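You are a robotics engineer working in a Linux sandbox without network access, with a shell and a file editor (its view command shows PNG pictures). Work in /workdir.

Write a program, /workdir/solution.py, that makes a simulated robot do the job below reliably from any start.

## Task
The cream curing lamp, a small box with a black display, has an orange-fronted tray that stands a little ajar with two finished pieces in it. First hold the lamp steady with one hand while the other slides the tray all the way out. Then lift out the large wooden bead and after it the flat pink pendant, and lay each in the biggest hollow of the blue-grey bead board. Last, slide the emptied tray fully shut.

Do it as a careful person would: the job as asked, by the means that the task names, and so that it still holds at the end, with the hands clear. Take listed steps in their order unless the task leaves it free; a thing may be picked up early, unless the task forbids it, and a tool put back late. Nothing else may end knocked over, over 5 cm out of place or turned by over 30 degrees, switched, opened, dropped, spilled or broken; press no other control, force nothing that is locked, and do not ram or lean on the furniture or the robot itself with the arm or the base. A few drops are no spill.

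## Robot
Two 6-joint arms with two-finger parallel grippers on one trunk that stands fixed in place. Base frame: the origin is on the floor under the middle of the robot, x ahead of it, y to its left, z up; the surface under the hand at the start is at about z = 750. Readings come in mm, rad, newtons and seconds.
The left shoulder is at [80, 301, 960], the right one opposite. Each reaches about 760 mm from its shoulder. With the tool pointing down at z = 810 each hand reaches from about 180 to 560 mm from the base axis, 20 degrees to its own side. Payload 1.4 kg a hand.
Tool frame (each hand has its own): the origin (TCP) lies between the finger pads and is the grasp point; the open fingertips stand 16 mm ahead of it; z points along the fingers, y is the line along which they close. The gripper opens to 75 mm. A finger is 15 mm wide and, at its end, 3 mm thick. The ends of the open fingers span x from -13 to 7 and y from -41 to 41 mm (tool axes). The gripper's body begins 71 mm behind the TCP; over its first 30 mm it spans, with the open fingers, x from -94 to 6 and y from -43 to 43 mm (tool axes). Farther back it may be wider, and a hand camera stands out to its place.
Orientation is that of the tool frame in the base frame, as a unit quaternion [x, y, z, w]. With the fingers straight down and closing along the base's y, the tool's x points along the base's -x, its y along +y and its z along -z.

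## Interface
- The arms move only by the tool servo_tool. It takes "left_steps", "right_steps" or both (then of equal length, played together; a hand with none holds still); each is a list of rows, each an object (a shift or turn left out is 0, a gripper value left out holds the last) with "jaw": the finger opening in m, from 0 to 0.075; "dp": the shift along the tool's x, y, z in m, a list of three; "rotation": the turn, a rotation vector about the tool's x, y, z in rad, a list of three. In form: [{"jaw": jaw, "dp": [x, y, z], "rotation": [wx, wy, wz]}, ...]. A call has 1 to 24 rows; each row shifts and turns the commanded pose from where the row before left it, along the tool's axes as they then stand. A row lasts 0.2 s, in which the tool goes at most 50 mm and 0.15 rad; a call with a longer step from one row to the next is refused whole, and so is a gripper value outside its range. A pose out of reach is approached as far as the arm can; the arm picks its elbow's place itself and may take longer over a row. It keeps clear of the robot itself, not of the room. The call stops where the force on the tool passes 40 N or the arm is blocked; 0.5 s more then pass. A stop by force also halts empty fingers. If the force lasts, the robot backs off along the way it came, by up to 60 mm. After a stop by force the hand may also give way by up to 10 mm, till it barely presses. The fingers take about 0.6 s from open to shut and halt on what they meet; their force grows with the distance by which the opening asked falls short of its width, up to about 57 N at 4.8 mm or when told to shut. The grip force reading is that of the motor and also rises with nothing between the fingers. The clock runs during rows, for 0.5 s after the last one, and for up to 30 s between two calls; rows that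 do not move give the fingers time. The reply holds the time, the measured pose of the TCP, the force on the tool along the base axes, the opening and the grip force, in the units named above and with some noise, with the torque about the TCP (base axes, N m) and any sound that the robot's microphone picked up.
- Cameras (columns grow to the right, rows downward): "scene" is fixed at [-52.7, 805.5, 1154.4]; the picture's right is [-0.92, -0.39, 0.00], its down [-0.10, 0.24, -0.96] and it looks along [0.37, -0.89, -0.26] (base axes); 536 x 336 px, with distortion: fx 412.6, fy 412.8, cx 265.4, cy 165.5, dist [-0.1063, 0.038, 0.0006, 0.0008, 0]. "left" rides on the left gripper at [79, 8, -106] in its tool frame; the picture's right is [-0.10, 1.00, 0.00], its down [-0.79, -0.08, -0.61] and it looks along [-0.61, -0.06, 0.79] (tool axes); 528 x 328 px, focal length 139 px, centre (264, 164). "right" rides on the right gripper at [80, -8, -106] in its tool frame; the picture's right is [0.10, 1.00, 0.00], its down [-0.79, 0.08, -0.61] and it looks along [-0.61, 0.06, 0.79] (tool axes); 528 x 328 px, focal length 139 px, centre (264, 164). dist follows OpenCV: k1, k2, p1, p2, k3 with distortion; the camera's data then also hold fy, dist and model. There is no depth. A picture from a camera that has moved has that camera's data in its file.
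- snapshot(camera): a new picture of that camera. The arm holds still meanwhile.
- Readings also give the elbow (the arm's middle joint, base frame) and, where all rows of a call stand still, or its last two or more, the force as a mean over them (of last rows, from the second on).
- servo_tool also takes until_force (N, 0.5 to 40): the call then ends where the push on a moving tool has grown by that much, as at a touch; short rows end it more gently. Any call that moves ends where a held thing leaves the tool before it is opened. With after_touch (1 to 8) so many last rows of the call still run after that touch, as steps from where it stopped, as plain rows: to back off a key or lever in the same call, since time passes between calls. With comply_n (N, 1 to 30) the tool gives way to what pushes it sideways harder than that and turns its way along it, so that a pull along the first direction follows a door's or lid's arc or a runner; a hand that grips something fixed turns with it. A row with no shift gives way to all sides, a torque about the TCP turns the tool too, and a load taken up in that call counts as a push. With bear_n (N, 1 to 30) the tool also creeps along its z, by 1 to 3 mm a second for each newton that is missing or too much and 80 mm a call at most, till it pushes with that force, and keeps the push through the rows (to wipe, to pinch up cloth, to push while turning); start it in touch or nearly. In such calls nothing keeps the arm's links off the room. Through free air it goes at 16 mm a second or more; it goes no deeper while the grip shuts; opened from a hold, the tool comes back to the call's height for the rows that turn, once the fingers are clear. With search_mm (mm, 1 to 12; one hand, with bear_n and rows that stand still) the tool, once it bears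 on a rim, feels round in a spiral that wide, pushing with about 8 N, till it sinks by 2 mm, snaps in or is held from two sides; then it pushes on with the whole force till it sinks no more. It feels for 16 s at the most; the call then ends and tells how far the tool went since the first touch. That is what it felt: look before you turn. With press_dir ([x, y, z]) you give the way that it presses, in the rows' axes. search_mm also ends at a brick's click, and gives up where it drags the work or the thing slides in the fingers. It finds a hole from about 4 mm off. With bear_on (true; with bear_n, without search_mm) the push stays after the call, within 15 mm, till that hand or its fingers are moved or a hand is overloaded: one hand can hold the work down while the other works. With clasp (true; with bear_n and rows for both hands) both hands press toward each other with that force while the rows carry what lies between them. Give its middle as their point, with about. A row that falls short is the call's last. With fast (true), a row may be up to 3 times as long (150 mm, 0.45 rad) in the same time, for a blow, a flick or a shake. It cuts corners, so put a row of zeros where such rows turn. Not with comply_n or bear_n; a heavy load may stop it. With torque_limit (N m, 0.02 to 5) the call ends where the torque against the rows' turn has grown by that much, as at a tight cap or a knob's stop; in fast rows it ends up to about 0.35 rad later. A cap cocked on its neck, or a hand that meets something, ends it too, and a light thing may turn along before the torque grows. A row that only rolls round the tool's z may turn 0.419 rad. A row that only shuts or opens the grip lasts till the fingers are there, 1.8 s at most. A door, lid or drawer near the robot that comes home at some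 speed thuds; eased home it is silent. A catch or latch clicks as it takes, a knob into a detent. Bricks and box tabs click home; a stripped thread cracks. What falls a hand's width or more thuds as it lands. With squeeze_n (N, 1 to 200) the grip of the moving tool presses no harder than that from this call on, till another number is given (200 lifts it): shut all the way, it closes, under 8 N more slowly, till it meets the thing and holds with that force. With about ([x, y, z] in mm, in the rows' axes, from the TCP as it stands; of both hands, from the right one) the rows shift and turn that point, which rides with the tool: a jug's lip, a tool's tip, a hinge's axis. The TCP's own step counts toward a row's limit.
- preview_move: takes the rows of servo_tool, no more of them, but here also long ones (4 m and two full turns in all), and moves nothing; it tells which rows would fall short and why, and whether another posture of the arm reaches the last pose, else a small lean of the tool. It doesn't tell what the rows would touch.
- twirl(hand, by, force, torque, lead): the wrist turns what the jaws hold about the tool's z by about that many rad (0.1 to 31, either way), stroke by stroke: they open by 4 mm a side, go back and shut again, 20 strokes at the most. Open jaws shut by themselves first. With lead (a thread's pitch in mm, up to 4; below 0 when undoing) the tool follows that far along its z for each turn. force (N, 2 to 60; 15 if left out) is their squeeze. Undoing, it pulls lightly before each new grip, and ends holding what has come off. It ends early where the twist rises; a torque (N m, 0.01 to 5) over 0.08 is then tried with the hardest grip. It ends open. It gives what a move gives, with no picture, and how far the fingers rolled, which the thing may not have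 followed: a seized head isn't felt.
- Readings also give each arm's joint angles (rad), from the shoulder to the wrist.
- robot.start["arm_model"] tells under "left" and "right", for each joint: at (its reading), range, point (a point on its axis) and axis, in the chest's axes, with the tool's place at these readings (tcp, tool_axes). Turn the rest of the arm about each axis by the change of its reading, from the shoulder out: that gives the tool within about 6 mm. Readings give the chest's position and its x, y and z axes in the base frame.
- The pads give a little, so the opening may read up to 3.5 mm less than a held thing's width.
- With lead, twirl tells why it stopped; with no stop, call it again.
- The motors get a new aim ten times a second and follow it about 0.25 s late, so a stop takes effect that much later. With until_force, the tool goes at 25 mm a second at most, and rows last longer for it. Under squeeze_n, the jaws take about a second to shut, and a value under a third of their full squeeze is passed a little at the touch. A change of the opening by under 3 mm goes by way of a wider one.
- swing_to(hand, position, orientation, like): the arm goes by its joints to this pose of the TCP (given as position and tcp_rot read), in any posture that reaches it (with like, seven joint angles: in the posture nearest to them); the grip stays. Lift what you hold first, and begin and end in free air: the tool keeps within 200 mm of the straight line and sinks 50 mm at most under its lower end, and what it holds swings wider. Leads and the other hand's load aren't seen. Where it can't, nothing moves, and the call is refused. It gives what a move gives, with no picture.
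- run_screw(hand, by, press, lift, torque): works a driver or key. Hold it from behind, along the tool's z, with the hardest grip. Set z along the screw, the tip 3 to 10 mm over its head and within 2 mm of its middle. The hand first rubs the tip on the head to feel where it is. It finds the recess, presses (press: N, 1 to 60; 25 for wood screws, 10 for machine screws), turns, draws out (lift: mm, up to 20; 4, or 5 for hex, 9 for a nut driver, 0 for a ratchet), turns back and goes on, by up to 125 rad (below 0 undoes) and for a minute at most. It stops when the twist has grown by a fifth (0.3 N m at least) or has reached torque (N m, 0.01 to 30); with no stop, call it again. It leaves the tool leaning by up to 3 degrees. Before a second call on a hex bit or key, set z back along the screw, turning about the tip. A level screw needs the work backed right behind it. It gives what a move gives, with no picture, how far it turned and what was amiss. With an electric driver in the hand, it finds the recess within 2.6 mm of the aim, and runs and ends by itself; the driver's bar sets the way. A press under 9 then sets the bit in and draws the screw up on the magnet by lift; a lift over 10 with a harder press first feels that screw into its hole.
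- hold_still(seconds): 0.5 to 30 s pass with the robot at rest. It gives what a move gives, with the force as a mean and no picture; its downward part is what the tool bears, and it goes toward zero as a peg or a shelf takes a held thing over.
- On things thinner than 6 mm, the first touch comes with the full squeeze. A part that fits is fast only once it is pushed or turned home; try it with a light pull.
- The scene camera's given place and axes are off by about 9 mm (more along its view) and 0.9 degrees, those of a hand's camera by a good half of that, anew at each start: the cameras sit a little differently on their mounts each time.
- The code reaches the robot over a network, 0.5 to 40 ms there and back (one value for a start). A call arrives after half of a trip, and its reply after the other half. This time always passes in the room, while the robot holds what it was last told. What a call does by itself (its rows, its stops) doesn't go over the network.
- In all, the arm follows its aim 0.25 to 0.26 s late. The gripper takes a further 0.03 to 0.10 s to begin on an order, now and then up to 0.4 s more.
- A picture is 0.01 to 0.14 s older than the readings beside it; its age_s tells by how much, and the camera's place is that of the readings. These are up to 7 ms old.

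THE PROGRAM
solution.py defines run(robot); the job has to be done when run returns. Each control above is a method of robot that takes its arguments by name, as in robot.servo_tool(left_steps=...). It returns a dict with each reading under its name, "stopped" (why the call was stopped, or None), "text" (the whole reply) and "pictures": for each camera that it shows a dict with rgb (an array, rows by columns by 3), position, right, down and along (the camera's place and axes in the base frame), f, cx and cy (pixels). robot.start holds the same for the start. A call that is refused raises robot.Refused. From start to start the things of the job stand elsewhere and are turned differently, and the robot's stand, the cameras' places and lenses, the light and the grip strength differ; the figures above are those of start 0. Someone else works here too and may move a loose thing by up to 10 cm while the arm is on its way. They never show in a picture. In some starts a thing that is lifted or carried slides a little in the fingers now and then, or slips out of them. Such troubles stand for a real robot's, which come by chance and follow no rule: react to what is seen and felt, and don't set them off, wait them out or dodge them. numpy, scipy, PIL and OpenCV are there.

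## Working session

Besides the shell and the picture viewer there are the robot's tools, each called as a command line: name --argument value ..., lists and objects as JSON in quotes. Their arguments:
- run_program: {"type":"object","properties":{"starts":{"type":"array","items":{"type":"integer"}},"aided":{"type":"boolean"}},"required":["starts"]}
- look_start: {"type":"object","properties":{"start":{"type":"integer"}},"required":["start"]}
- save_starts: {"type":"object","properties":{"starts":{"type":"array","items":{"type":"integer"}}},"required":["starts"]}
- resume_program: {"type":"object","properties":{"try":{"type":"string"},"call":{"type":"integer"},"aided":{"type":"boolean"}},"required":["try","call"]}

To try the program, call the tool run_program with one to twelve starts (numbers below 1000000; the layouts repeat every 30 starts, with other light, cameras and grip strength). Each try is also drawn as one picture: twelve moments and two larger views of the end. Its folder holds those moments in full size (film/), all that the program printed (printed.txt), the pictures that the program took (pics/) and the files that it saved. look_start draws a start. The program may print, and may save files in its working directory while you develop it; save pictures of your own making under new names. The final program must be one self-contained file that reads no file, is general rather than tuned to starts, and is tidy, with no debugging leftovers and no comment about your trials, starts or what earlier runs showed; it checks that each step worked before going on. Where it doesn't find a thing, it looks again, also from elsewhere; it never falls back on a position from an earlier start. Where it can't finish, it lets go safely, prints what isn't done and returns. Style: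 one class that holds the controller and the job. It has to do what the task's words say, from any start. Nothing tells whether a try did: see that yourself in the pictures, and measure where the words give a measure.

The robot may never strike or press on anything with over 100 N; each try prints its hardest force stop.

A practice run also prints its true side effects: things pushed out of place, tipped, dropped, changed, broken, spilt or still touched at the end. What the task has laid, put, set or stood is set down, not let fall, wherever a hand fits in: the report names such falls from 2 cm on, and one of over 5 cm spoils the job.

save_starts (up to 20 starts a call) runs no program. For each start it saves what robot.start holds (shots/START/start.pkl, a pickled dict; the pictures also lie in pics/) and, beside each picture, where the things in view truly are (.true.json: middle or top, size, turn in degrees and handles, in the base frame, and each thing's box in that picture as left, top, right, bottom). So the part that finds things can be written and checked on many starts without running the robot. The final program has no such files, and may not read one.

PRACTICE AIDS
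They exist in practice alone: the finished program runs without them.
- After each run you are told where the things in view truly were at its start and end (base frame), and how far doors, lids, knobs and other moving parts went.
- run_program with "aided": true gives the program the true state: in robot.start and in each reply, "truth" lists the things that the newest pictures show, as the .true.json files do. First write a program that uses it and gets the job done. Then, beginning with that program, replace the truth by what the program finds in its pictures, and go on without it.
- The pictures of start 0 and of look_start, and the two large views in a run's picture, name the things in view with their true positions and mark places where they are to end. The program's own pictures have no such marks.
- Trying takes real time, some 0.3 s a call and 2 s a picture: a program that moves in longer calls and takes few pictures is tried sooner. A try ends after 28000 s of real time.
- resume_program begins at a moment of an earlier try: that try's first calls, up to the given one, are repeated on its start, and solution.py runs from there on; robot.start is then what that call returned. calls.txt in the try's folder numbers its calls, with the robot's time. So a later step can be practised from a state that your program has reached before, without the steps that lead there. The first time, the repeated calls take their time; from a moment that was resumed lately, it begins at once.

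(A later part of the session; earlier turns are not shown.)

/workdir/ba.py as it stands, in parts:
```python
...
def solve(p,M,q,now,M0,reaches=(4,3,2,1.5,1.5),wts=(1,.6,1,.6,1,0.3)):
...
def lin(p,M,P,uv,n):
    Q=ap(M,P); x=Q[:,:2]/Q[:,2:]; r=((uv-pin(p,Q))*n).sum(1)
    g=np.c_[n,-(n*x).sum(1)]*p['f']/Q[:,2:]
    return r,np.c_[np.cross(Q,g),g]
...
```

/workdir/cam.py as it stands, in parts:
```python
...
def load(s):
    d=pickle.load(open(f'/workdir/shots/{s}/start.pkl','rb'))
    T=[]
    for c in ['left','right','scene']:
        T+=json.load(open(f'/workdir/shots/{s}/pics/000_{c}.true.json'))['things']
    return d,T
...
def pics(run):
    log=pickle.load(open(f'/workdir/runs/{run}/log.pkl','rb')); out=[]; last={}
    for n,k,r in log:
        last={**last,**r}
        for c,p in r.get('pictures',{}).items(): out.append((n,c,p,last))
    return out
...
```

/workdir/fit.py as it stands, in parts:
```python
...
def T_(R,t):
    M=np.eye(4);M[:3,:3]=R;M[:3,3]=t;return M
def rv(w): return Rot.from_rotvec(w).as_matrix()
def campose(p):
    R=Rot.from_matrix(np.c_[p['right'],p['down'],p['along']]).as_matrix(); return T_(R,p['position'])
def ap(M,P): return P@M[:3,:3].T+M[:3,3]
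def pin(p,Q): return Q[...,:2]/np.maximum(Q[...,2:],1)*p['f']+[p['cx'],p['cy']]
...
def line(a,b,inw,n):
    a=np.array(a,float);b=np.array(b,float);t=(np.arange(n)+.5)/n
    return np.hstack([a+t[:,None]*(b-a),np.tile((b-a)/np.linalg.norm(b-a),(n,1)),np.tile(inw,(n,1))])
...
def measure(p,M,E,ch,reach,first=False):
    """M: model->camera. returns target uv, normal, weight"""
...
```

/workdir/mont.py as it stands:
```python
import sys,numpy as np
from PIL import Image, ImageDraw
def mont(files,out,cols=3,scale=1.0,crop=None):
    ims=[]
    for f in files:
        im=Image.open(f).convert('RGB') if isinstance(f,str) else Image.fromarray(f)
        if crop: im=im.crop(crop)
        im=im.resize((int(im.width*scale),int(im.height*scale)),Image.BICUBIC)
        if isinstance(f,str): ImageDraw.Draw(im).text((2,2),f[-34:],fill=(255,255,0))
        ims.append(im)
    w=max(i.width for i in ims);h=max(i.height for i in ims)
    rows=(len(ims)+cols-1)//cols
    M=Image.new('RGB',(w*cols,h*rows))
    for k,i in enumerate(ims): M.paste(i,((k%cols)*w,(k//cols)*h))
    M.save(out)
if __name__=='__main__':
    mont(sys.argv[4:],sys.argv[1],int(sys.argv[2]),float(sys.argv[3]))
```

View /tmp/m.png

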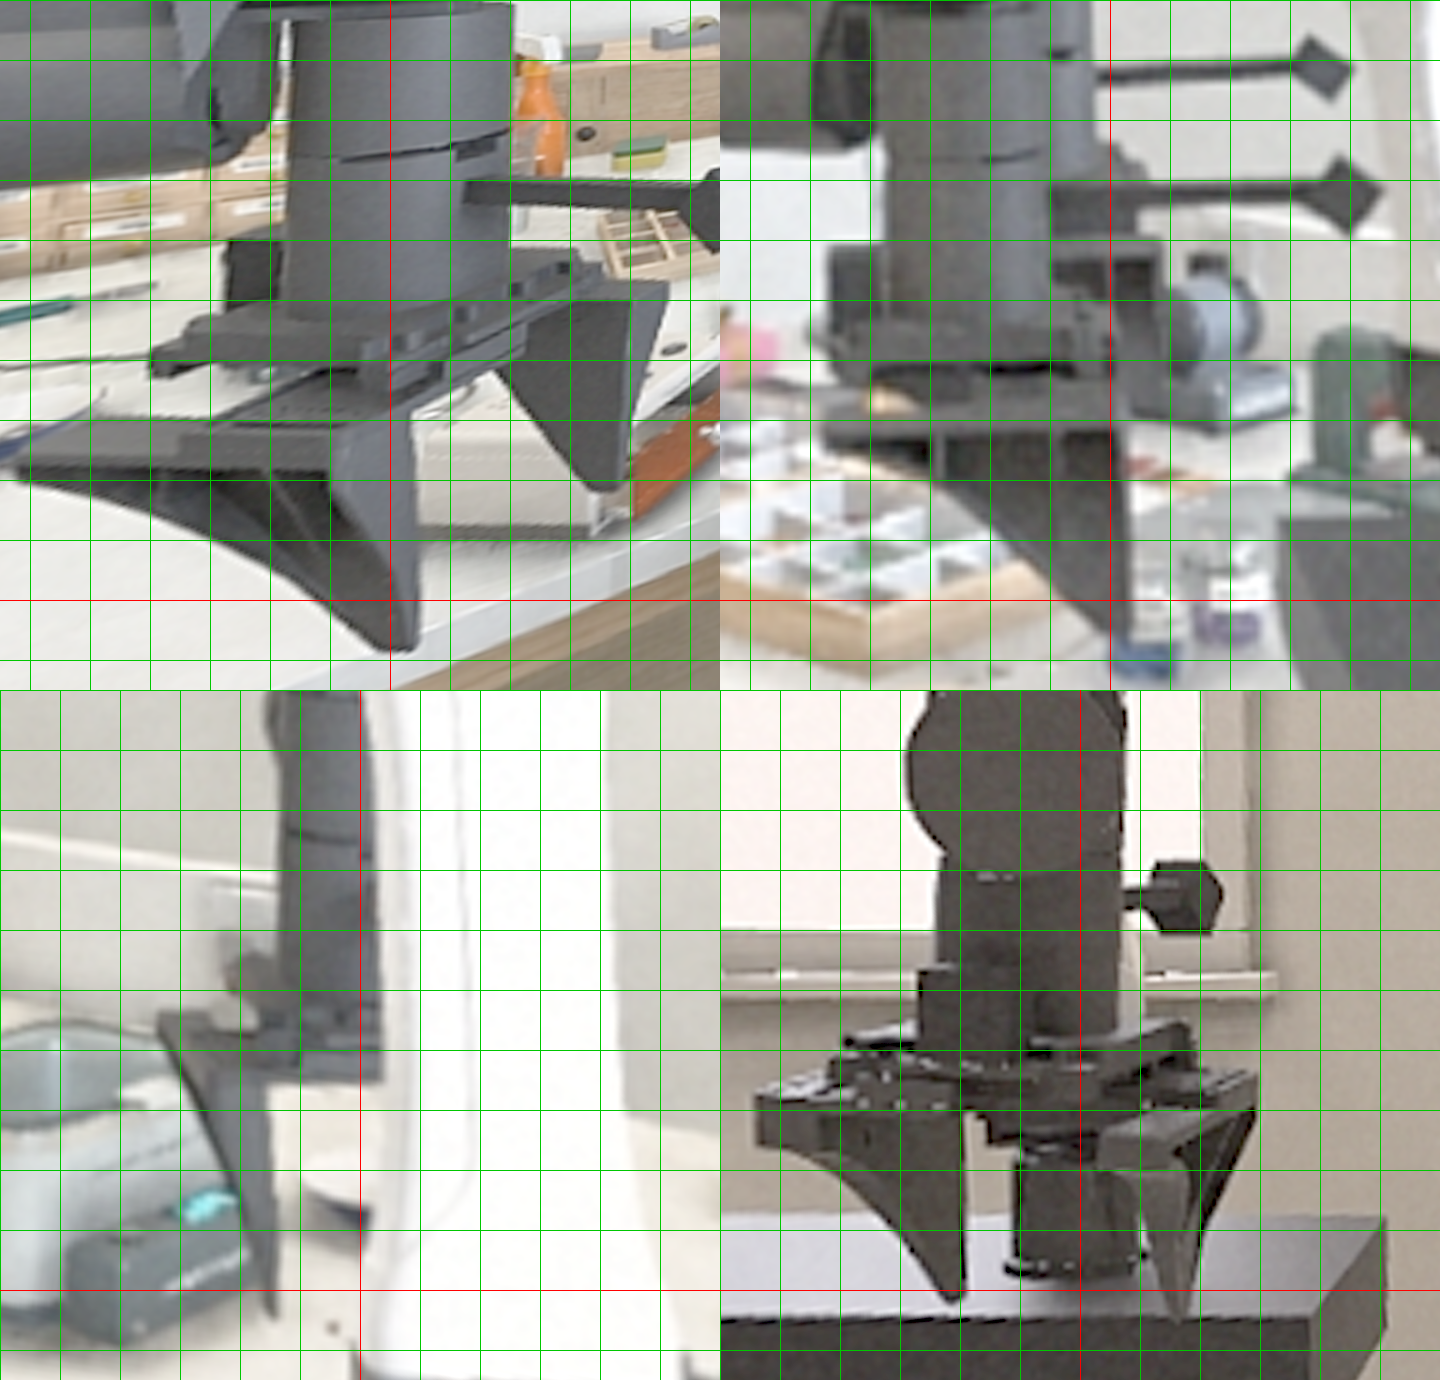

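View /tmp/m1.png

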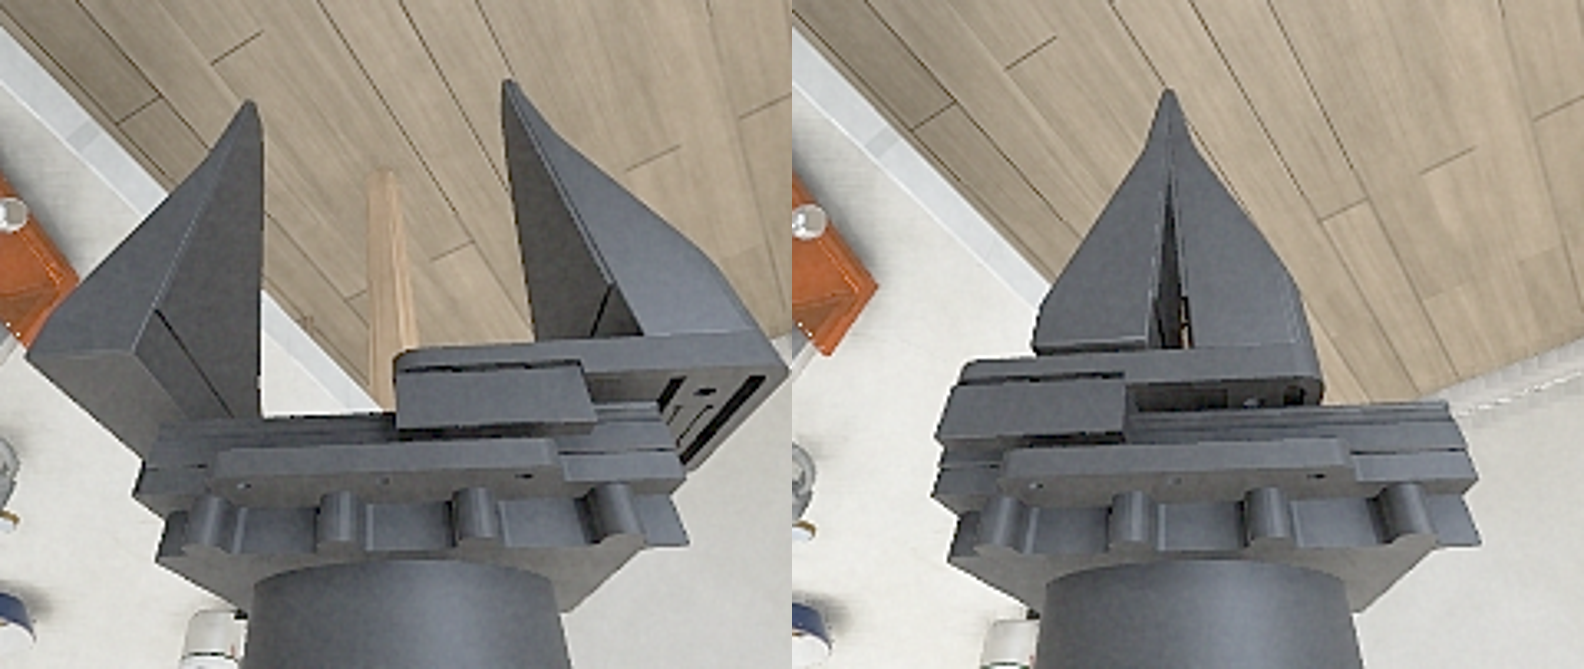

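```bash
cd /workdir; cat > fb.py <<'E'
from ba import *
ZO=np.array([14,5,-5,-15,-25,-35,-45.]); ZI=np.array([12,4,-6,-16,-26.])
Q0=np.r_[[3,4,6,8.5,12,16,20],[-6,-13,-22,-31,-41],[0,0,0,0,0],16.0]
def fmodel(q,w):
    out=[]
    for s in(-1,1):
        O=np.c_[7+0*ZO,s*(w/2+q[:7]),ZO]; I=np.c_[q[7:12],s*(w/2+q[12:17]),ZI]
        out+=[line(O[i],O[i+1],(0,-s,0),3) for i in range(6)]+[line(I[i],I[i+1],(0,s,0),3) for i in range(4)]+[line((7,s*(w/2+.7),q[17]),(7,s*(w/2+1.7),q[17]),(0,0,-1),2)]
    return np.vstack(out)
def fdata():
    out=[]
    for s in range(30):
        r,_=load(s)
        for h in('left','right'): out.append([(h,r['pictures'][h],r)])
    for run in [os.path.basename(f) for f in sorted(glob.glob('runs/006*'))]+['007_start12','004_start0']:
        s=int(run.split('start')[1])
        for n,c,p,r in pics(run)[3:]:
            if c!='scene' and 10<r[c+'_gripper_width']<70: out[2*s+(c=='right')].append((c,p,r))
    return out
def nominal(h,p,r): return np.linalg.inv(campose(p))@T_(Rot.from_quat(r[h+'_tcp_rot']).as_matrix(),r[h+'_position'])
def fcoarse(p,M,E):
    g=cv2.GaussianBlur(np.minimum(p['rgb'].mean(2),140).astype(np.float32),(0,0),1)
    t=np.stack(np.meshgrid(np.arange(-15,16,1.5),np.arange(-15,16,1.5),np.arange(-24,25,3)),-1).reshape(-1,1,3)
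    u=pin(p,ap(M,E[:,:3])); tt=pin(p,ap(M,E[:,:3]+E[:,3:6]*.1))-u; d=pin(p,ap(M,E[:,:3]+E[:,6:9]*.1))-u
    n=np.c_[-tt[:,1],tt[:,0]]; n/=np.linalg.norm(n,axis=1)[:,None]; n*=np.sign((n*d).sum(1))[:,None]
    U=(pin(p,ap(M,E[:,:3])+t)-.5).astype(np.float32); n=n.astype(np.float32)
    f=lambda X:cv2.remap(g,X[...,0],X[...,1],cv2.INTER_LINEAR)
    sc=(f(U-1.5*n)-f(U+1.5*n)).mean(1); return T_(np.eye(3),t[sc.argmax(),0])@M
if __name__=='__main__':
    np.set_printoptions(suppress=True,precision=2,linewidth=200)
    G=fdata(); q=Q0.copy(); N=[nominal(*g[0]) for g in G]; Ms=[fcoarse(g[0][1],n,fmodel(q,75)) for g,n in zip(G,N)]
    W=np.diag(1/np.r_[[.005]*3,[4,4,7]]**2)
    for it in range(14):
        A=np.zeros((18,18));b=np.zeros(18);rs=[]
        for k,g in enumerate(G):
            obs=[(p,r[h+'_gripper_width'])+measure(p,Ms[k],fmodel(q,r[h+'_gripper_width']),'dark',3 if it<5 else 1.5) for h,p,r in g]
            for j in range(4):
                L=[lin(p,Ms[k],fmodel(q,w)[:,:3],uv,n) for p,w,uv,n,_ in obs]; r=np.concatenate([l[0] for l in L]);J=np.vstack([l[1] for l in L])
                ww=np.minimum(np.concatenate([o[4] for o in obs])/.08,1)/(1+(r/(1.2 if it<5 else .4))**2)/.3**2
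                Dm=N[k]@np.linalg.inv(Ms[k]); e=np.r_[Rot.from_matrix(Dm[:3,:3]).as_rotvec(),Dm[:3,3]]
                H=J.T@(J*ww[:,None])+W; d=np.linalg.solve(H,J.T@(ww*r)+W@e); Ms[k]=T_(rv(d[:3]),d[3:])@Ms[k]
            res=lambda q:np.concatenate([lin(p,Ms[k],fmodel(q,w)[:,:3],uv,n)[0] for p,w,uv,n,_ in obs]); r=res(q)
            K=np.stack([(r-res(q+.1*np.eye(18)[i]))/.1 for i in range(18)],1); X=K.T@(J*ww[:,None])
            A+=K.T@(K*ww[:,None])-X@np.linalg.solve(H,X.T); b+=K.T@(ww*r); rs.append(np.median(np.abs(r)))
        pw=np.r_[[.01]*7,[.3]*5,[.3]*5,.01]; q+=np.linalg.solve(A+np.diag(pw),b+pw*(Q0-q))
    print(q); print(np.sort(rs)[[0,30,50,55,58,59]])
    E=np.array([np.r_[np.degrees(Rot.from_matrix((n@np.linalg.inv(m))[:3,:3]).as_rotvec()),(n@np.linalg.inv(m))[:3,3]] for n,m in zip(N,Ms)])
    print(E[::2].mean(0),E[1::2].mean(0),E.std(0),np.abs(E).max(0))
    for s in(0,2,4,6,9,15,20): print(s,E[2*s],E[2*s+1])
    ims=[]
    for k in np.argsort(rs)[[-1,-2,-3,30,20,10]]:
        p=G[k][0][1]; im=cv2.resize(p['rgb'],None,fx=3,fy=3,interpolation=cv2.INTER_CUBIC)
        for x in pin(p,ap(Ms[k],fmodel(q,75)[:,:3])): cv2.circle(im,(int(x[0]*3),int(x[1]*3)),1,(0,255,0),-1)
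        ims.append(im[400:680,530:1060])
    mont(ims,'/tmp/m.png',3)
E
time python3 fb.py
```

```text
[  1.82   3.95   5.63   7.51  11.69  15.89  20.11  -4.21 -11.57 -20.21 -29.32 -39.03   0.14   0.08   0.28   0.97   1.69  11.78]
[0.04 0.07 0.09 0.1  0.11 0.18]
[-0.01 -0.05 -0.05 -0.45  0.27 -3.04] [ 0.04 -0.03 -0.05 -0.2   0.55 -1.16] [0.24 0.16 0.26 3.14 3.76 6.09] [ 0.53  0.45  0.78  8.92  8.64 17.64]
0 [ -0.14   0.06   0.03   0.02  -1.12 -12.86] [ -0.25   0.04   0.05   0.65   3.15 -13.39]
2 [ 0.3  -0.29 -0.01 -0.71 -1.48 -4.14] [-0.02  0.25  0.52 -1.17 -0.82 -4.62]
4 [ 0.07 -0.45 -0.47 -3.93  1.4   3.28] [ 0.29  0.13  0.58  0.23 -3.76 -5.74]
6 [-0.44 -0.18  0.18 -4.67  5.02 -1.33] [-0.16  0.39  0.78  0.71  8.28  6.25]
9 [-0.07  0.17 -0.1   0.14  1.09 -8.4 ] [ 0.49 -0.02  0.1   5.24  7.63 -6.65]
15 [ 0.15  0.01  0.21  3.8  -0.2   9.3 ] [ 0.17  0.06 -0.15 -4.56  0.27 -5.14]
20 [ 0.11  0.05  0.23 -2.91 -3.85 -9.31] [ 0.39  0.08 -0.28 -2.16 -1.14 -5.4 ]
real	0m18.218s
user	0m17.849s
sys	0m0.576s
```

View /tmp/m.png

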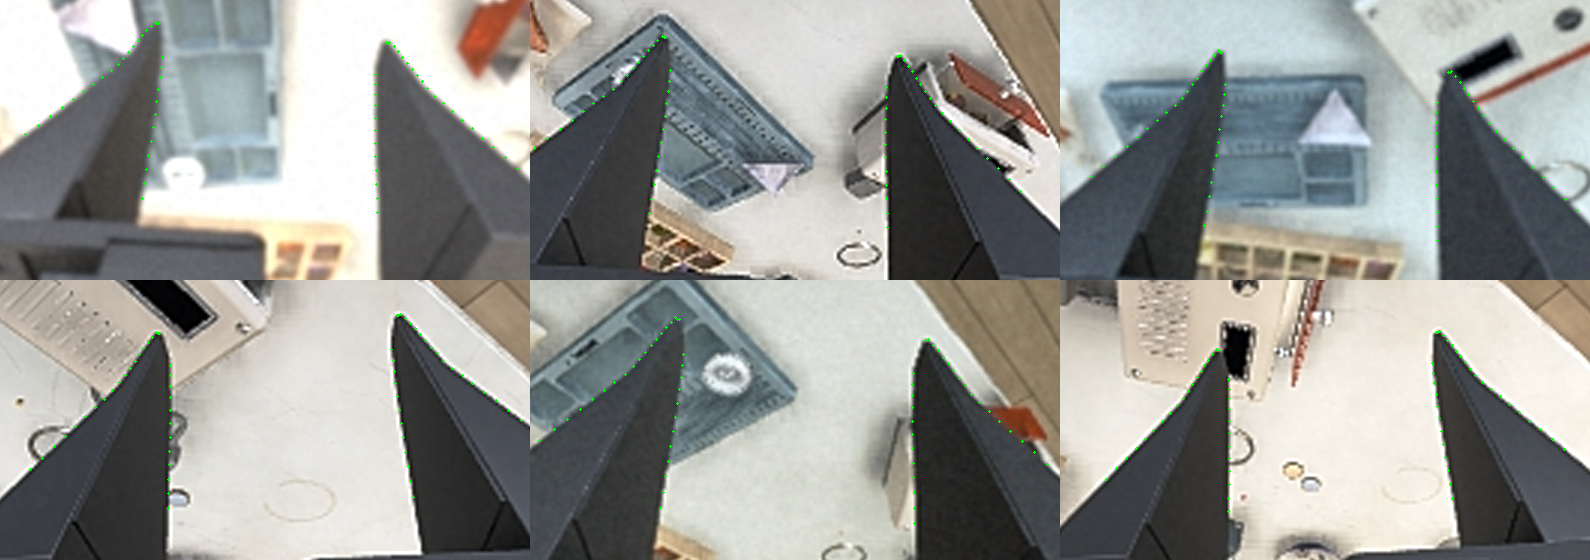

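```bash
cd /workdir && ls -la && cat kin.py base.py cam.py fit.py
```

```text
total 96
drwxr-xr-x  6 agent agent 4096 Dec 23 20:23 .
drwxr-xr-x 22 root  root  4096 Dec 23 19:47 ..
-rw-r--r--  1 agent agent 5984 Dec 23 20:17 ba.py
-rw-r--r--  1 agent agent 1761 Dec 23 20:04 base.py
-rw-r--r--  1 agent agent 1308 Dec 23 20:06 cam.py
-rw-r--r--  1 agent agent  580 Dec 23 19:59 crop.py
-rw-r--r--  1 agent agent 1261 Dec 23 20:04 e1.py
-rw-r--r--  1 agent agent 2646 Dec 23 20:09 e2.py
-rw-r--r--  1 agent agent 1393 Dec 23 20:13 e3.py
-rw-r--r--  1 agent agent  826 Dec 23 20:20 e4.py
-rw-r--r--  1 agent agent 3730 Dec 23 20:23 fb.py
-rw-r--r--  1 agent agent 2239 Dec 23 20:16 fit.py
-rw-r--r--  1 agent agent  566 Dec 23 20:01 g.py
-rw-r--r--  1 agent agent 1994 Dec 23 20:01 kin.py
-rw-r--r--  1 agent agent  754 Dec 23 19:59 mont.py
drwxr-xr-x  2 agent agent 4096 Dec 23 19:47 pics
drwxr-xr-x 12 agent agent 4096 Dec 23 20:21 runs
drwxr-xr-x 32 agent agent 4096 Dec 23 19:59 shots
-rw-r--r--  1 agent agent 4581 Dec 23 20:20 solution.py
drwxr-xr-x  3 agent agent 4096 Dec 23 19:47 start0
-rw-r--r--  1 agent agent 1123 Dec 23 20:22 t.py
-rw-r--r--  1 agent agent  834 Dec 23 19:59 tab.py
import numpy as np
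from scipy.spatial.transform import Rotation as Rot
def rv(w): return Rot.from_rotvec(w).as_matrix()
class Arm:
    def __init__(s,start,h):
        m=start['arm_model'][h]; C=np.array(start['chest axes']).T; o=np.array(start['chest position'])
        s.idx=[0,1,3,4,5,6]
        s.at=np.array(m['at'])[s.idx]; s.rng=np.array(m['range'])[s.idx]
        s.pt=np.array(m['point'])[s.idx]@C.T+o; s.ax=np.array(m['axis'])[s.idx]@C.T
        s.ax/=np.linalg.norm(s.ax,axis=1)[:,None]
        s.tcp=C@np.array(m['tcp'])+o; s.R=Rot.from_matrix(C@np.array(m['tool_axes']).T).as_matrix()
        s.K=[np.array([[0,-a[2],a[1]],[a[2],0,-a[0]],[-a[1],a[0],0]]) for a in s.ax]
    def fk(s,q,full=False):
        R=np.eye(3);t=np.zeros(3);P=[];A=[]
        for i in range(6):
            P.append(R@s.pt[i]+t);A.append(R@s.ax[i])
            d=q[i]-s.at[i];K=s.K[i]
            Ri=np.eye(3)+np.sin(d)*K+(1-np.cos(d))*K@K
            t=t+R@(s.pt[i]-Ri@s.pt[i]);R=R@Ri
        if full: return R@s.tcp+t,R@s.R,np.array(P),np.array(A)
        return R@s.tcp+t,R@s.R
    def ik(s,p,R,q=None,margin=0.05):
        if q is None:
            az=np.arctan2(p[1]-s.pt[0][1],p[0]-s.pt[0][0]); sg=s.ax[0][2]
            yaw=np.arctan2(-R[1,0],-R[0,0]); d=(az-yaw+np.pi)%(2*np.pi)-np.pi
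            q=np.array([az*sg,0.5,1.3,1.2,1.57,np.clip(d*sg,-2,2)])
        q=np.array(q,float)
        for it in range(60):
            pp,RR,P,A=s.fk(q,True)
            e=np.r_[p-pp,200*Rot.from_matrix(R@RR.T).as_rotvec()]
            if np.abs(e).max()<0.05: return q,0
            J=np.r_[np.cross(A,pp-P).T,200*A.T]
            dq=np.linalg.solve(J.T@J+100*np.eye(6),J.T@e)
            dq*=min(1,0.4/np.abs(dq).max())
            q=np.clip(q+dq,s.rng[:,0]+margin,s.rng[:,1]-margin)
        return q,np.abs(e).max()
def down(yaw,lean=0.0):
    """tool pointing down, its -x at heading yaw; lean>0 tips the fingers toward that heading"""
    R0=np.diag([-1.,1,-1])
    return rv([0,0,yaw])@rv([0,-lean,0])@R0
import pickle, time
class Dev:
    def __init__(s,robot):
        s.r=robot; s.last=robot.start; s.log=[]; s.arm={h:Arm(robot.start,h) for h in('left','right')}
        s.log.append(('start',{},robot.start))
    def call(s,name,tag='',**k):
        r=getattr(s.r,name)(**k); 
        if 'left_position' in r or 'right_position' in r: s.last={**s.last,**r}
        s.log.append((name+':'+tag,k,r)); return r
    def pose(s,h): return np.array(s.last[h+'_position']),Rot.from_quat(s.last[h+'_tcp_rot']).as_matrix()
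    def show(s,h,tag=''):
        l=s.last;p,R=s.pose(h)
        print(tag,'t',l['time_s'],h,p,'z',R[:,2].round(3),'F',l[h+'_contact_force'],'T',l[h+'_torque'],'w',l[h+'_gripper_width'],l[h+'_grasp_force'],l['stopped'])
    def swing(s,h,p,R):
        q,e=s.arm[h].ik(np.array(p,float),R); like=list(map(float,np.insert(q,2,0)))
        if e>1: print('unreachable',p,e); return None
        return s.call('swing_to',hand=h,position=list(map(float,p)),orientation=Rot.from_matrix(R).as_quat().tolist(),like=like)
    def rows(s,h,p,R,step=30,rstep=0.12,jaw=None,frm=None):
        p0,R0=frm or s.pose(h); w=Rot.from_matrix(R0.T@R).as_rotvec(); d=np.array(p)-p0
        n=int(max(1,np.ceil(np.linalg.norm(d)/step),np.ceil(np.linalg.norm(w)/rstep)))
        out=[]
        for i in range(n):
            Ri=R0@rv(w*i/n); row={'dp':(Ri.T@d/n/1000).tolist(),'rotation':(w/n).tolist()}
            if jaw is not None: row['jaw']=jaw/1000
            out.append(row)
        return out
    def servo(s,h,rows,**k): return s.call('servo_tool',**{h+'_steps':rows},**k)
    def snap(s,c,tag=''): return s.call('snapshot',tag,camera=c)
    def save(s): pickle.dump(s.log,open('log.pkl','wb'))
def truth(r,n): return [t for t in r['truth'] if t['name']==n][0]
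import numpy as np, pickle, json
from scipy.spatial.transform import Rotation as Rot
def proj(p,P):
    P=np.asarray(P,float)-p['position']
    x=P@p['right']; y=P@p['down']; z=P@p['along']
    x=x/z;y=y/z
    if 'dist' in p:
        k1,k2,p1,p2,k3=p['dist']; r2=x*x+y*y; g=1+k1*r2+k2*r2**2+k3*r2**3
        x,y=x*g+2*p1*x*y+p2*(r2+2*x*x), y*g+p1*(r2+2*y*y)+2*p2*x*y
    return np.stack([p['f']*x+p['cx'],p.get('fy',p['f'])*y+p['cy']],-1)
def load(s):
    d=pickle.load(open(f'/workdir/shots/{s}/start.pkl','rb'))
    T=[]
    for c in ['left','right','scene']:
        T+=json.load(open(f'/workdir/shots/{s}/pics/000_{c}.true.json'))['things']
    return d,T
import cv2
def pics(run):
    log=pickle.load(open(f'/workdir/runs/{run}/log.pkl','rb')); out=[]; last={}
    for n,k,r in log:
        last={**last,**r}
        for c,p in r.get('pictures',{}).items(): out.append((n,c,p,last))
    return out
def ortho(p,c,yaw,z,W,H,s):
    X,Y=np.meshgrid((np.arange(int(W*s))+.5)/s-W/2,H/2-(np.arange(int(H*s))+.5)/s)
    ex=np.array([np.cos(yaw),np.sin(yaw)]);ey=np.array([-ex[1],ex[0]])
    P=np.dstack([c[0]+X*ex[0]+Y*ey[0],c[1]+X*ex[1]+Y*ey[1],np.full_like(X,z)])
    uv=proj(p,P).astype(np.float32); uv[((P-p['position'])@p['along'])<1]=-9
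    return cv2.remap(p['rgb'],uv[...,0],uv[...,1],cv2.INTER_CUBIC)
from cam import *
from scipy.ndimage import map_coordinates, gaussian_filter1d
def T_(R,t):
    M=np.eye(4);M[:3,:3]=R;M[:3,3]=t;return M
def rv(w): return Rot.from_rotvec(w).as_matrix()
def campose(p):
    R=Rot.from_matrix(np.c_[p['right'],p['down'],p['along']]).as_matrix(); return T_(R,p['position'])
def ap(M,P): return P@M[:3,:3].T+M[:3,3]
def pin(p,Q): return Q[...,:2]/np.maximum(Q[...,2:],1)*p['f']+[p['cx'],p['cy']]
OFF=0.5
def chans(p):
    if 'ch' not in p:
        im=p['rgb'].astype(np.float32); s=im.sum(2)+30
        p['ch']={'dark':-im.mean(2)/255,'orange':(im[...,0]-im[...,1])/255,'warm':(im[...,0]-im[...,2])/255}
    return p['ch']
def line(a,b,inw,n):
    a=np.array(a,float);b=np.array(b,float);t=(np.arange(n)+.5)/n
    return np.hstack([a+t[:,None]*(b-a),np.tile((b-a)/np.linalg.norm(b-a),(n,1)),np.tile(inw,(n,1))])
def rect(x0,x1,y0,y1,z,r,nx,ny):
    return np.vstack([line((x0+r,y0,z),(x1-r,y0,z),(0,1,0),nx),line((x0+r,y1,z),(x1-r,y1,z),(0,-1,0),nx),line((x0,y0+r,z),(x0,y1-r,z),(1,0,0),ny),line((x1,y0+r,z),(x1,y1-r,z),(-1,0,0),ny)])
def circ(x,y,z,r,n):
    a=np.arange(n)*2*np.pi/n;c,s,o=np.cos(a),np.sin(a),0*a
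    return np.c_[x+r*c,y+r*s,z+o,-s,c,o,-c,-s,o]
def measure(p,M,E,ch,reach,first=False):
    """M: model->camera. returns target uv, normal, weight"""
    uv=pin(p,ap(M,E[:,:3])); t=pin(p,ap(M,E[:,:3]+E[:,3:6]*.1))-uv; d=pin(p,ap(M,E[:,:3]+E[:,6:9]*.1))-uv
    n=np.c_[-t[:,1],t[:,0]]; n/=np.linalg.norm(n,axis=1)[:,None]+1e-12; n*=np.sign((n*d).sum(1))[:,None]
    s=np.arange(-reach-1.5,reach+1.51,.5); tt=np.c_[-n[:,1],n[:,0]]
    G=0
    for k in(-.8,0,.8):
        X=uv[:,None]+s[None,:,None]*n[:,None]+k*tt[:,None]-OFF
        G=G+map_coordinates(chans(p)[ch],[X[...,1],X[...,0]],order=1,mode='nearest')/3
    g=gaussian_filter1d(G,1.0,axis=1,order=1)*2
    w=g*np.exp(-.5*(s/reach)**2); w[:,:3]=w[:,-3:]=-9
    w[:,1:-1][(g[:,1:-1]<g[:,:-2])|(g[:,1:-1]<g[:,2:])]=-9
    i=w.argmax(1).clip(1,len(s)-2);r=np.arange(len(E));a,b,c=g[r,i-1],g[r,i],g[r,i+1]
    o=s[i]+.5*np.clip(.5*(a-c)/np.minimum(a-2*b+c,-1e-9),-1,1)
    H,W=p['rgb'].shape[:2]
    ok=(w.max(1)>0.01)&(uv[:,0]>3)&(uv[:,0]<W-3)&(uv[:,1]>3)&(uv[:,1]<H-3)&(ap(M,E[:,:3])[:,2]>10)
    return uv+o[:,None]*n,n,np.where(ok,b,0)
```

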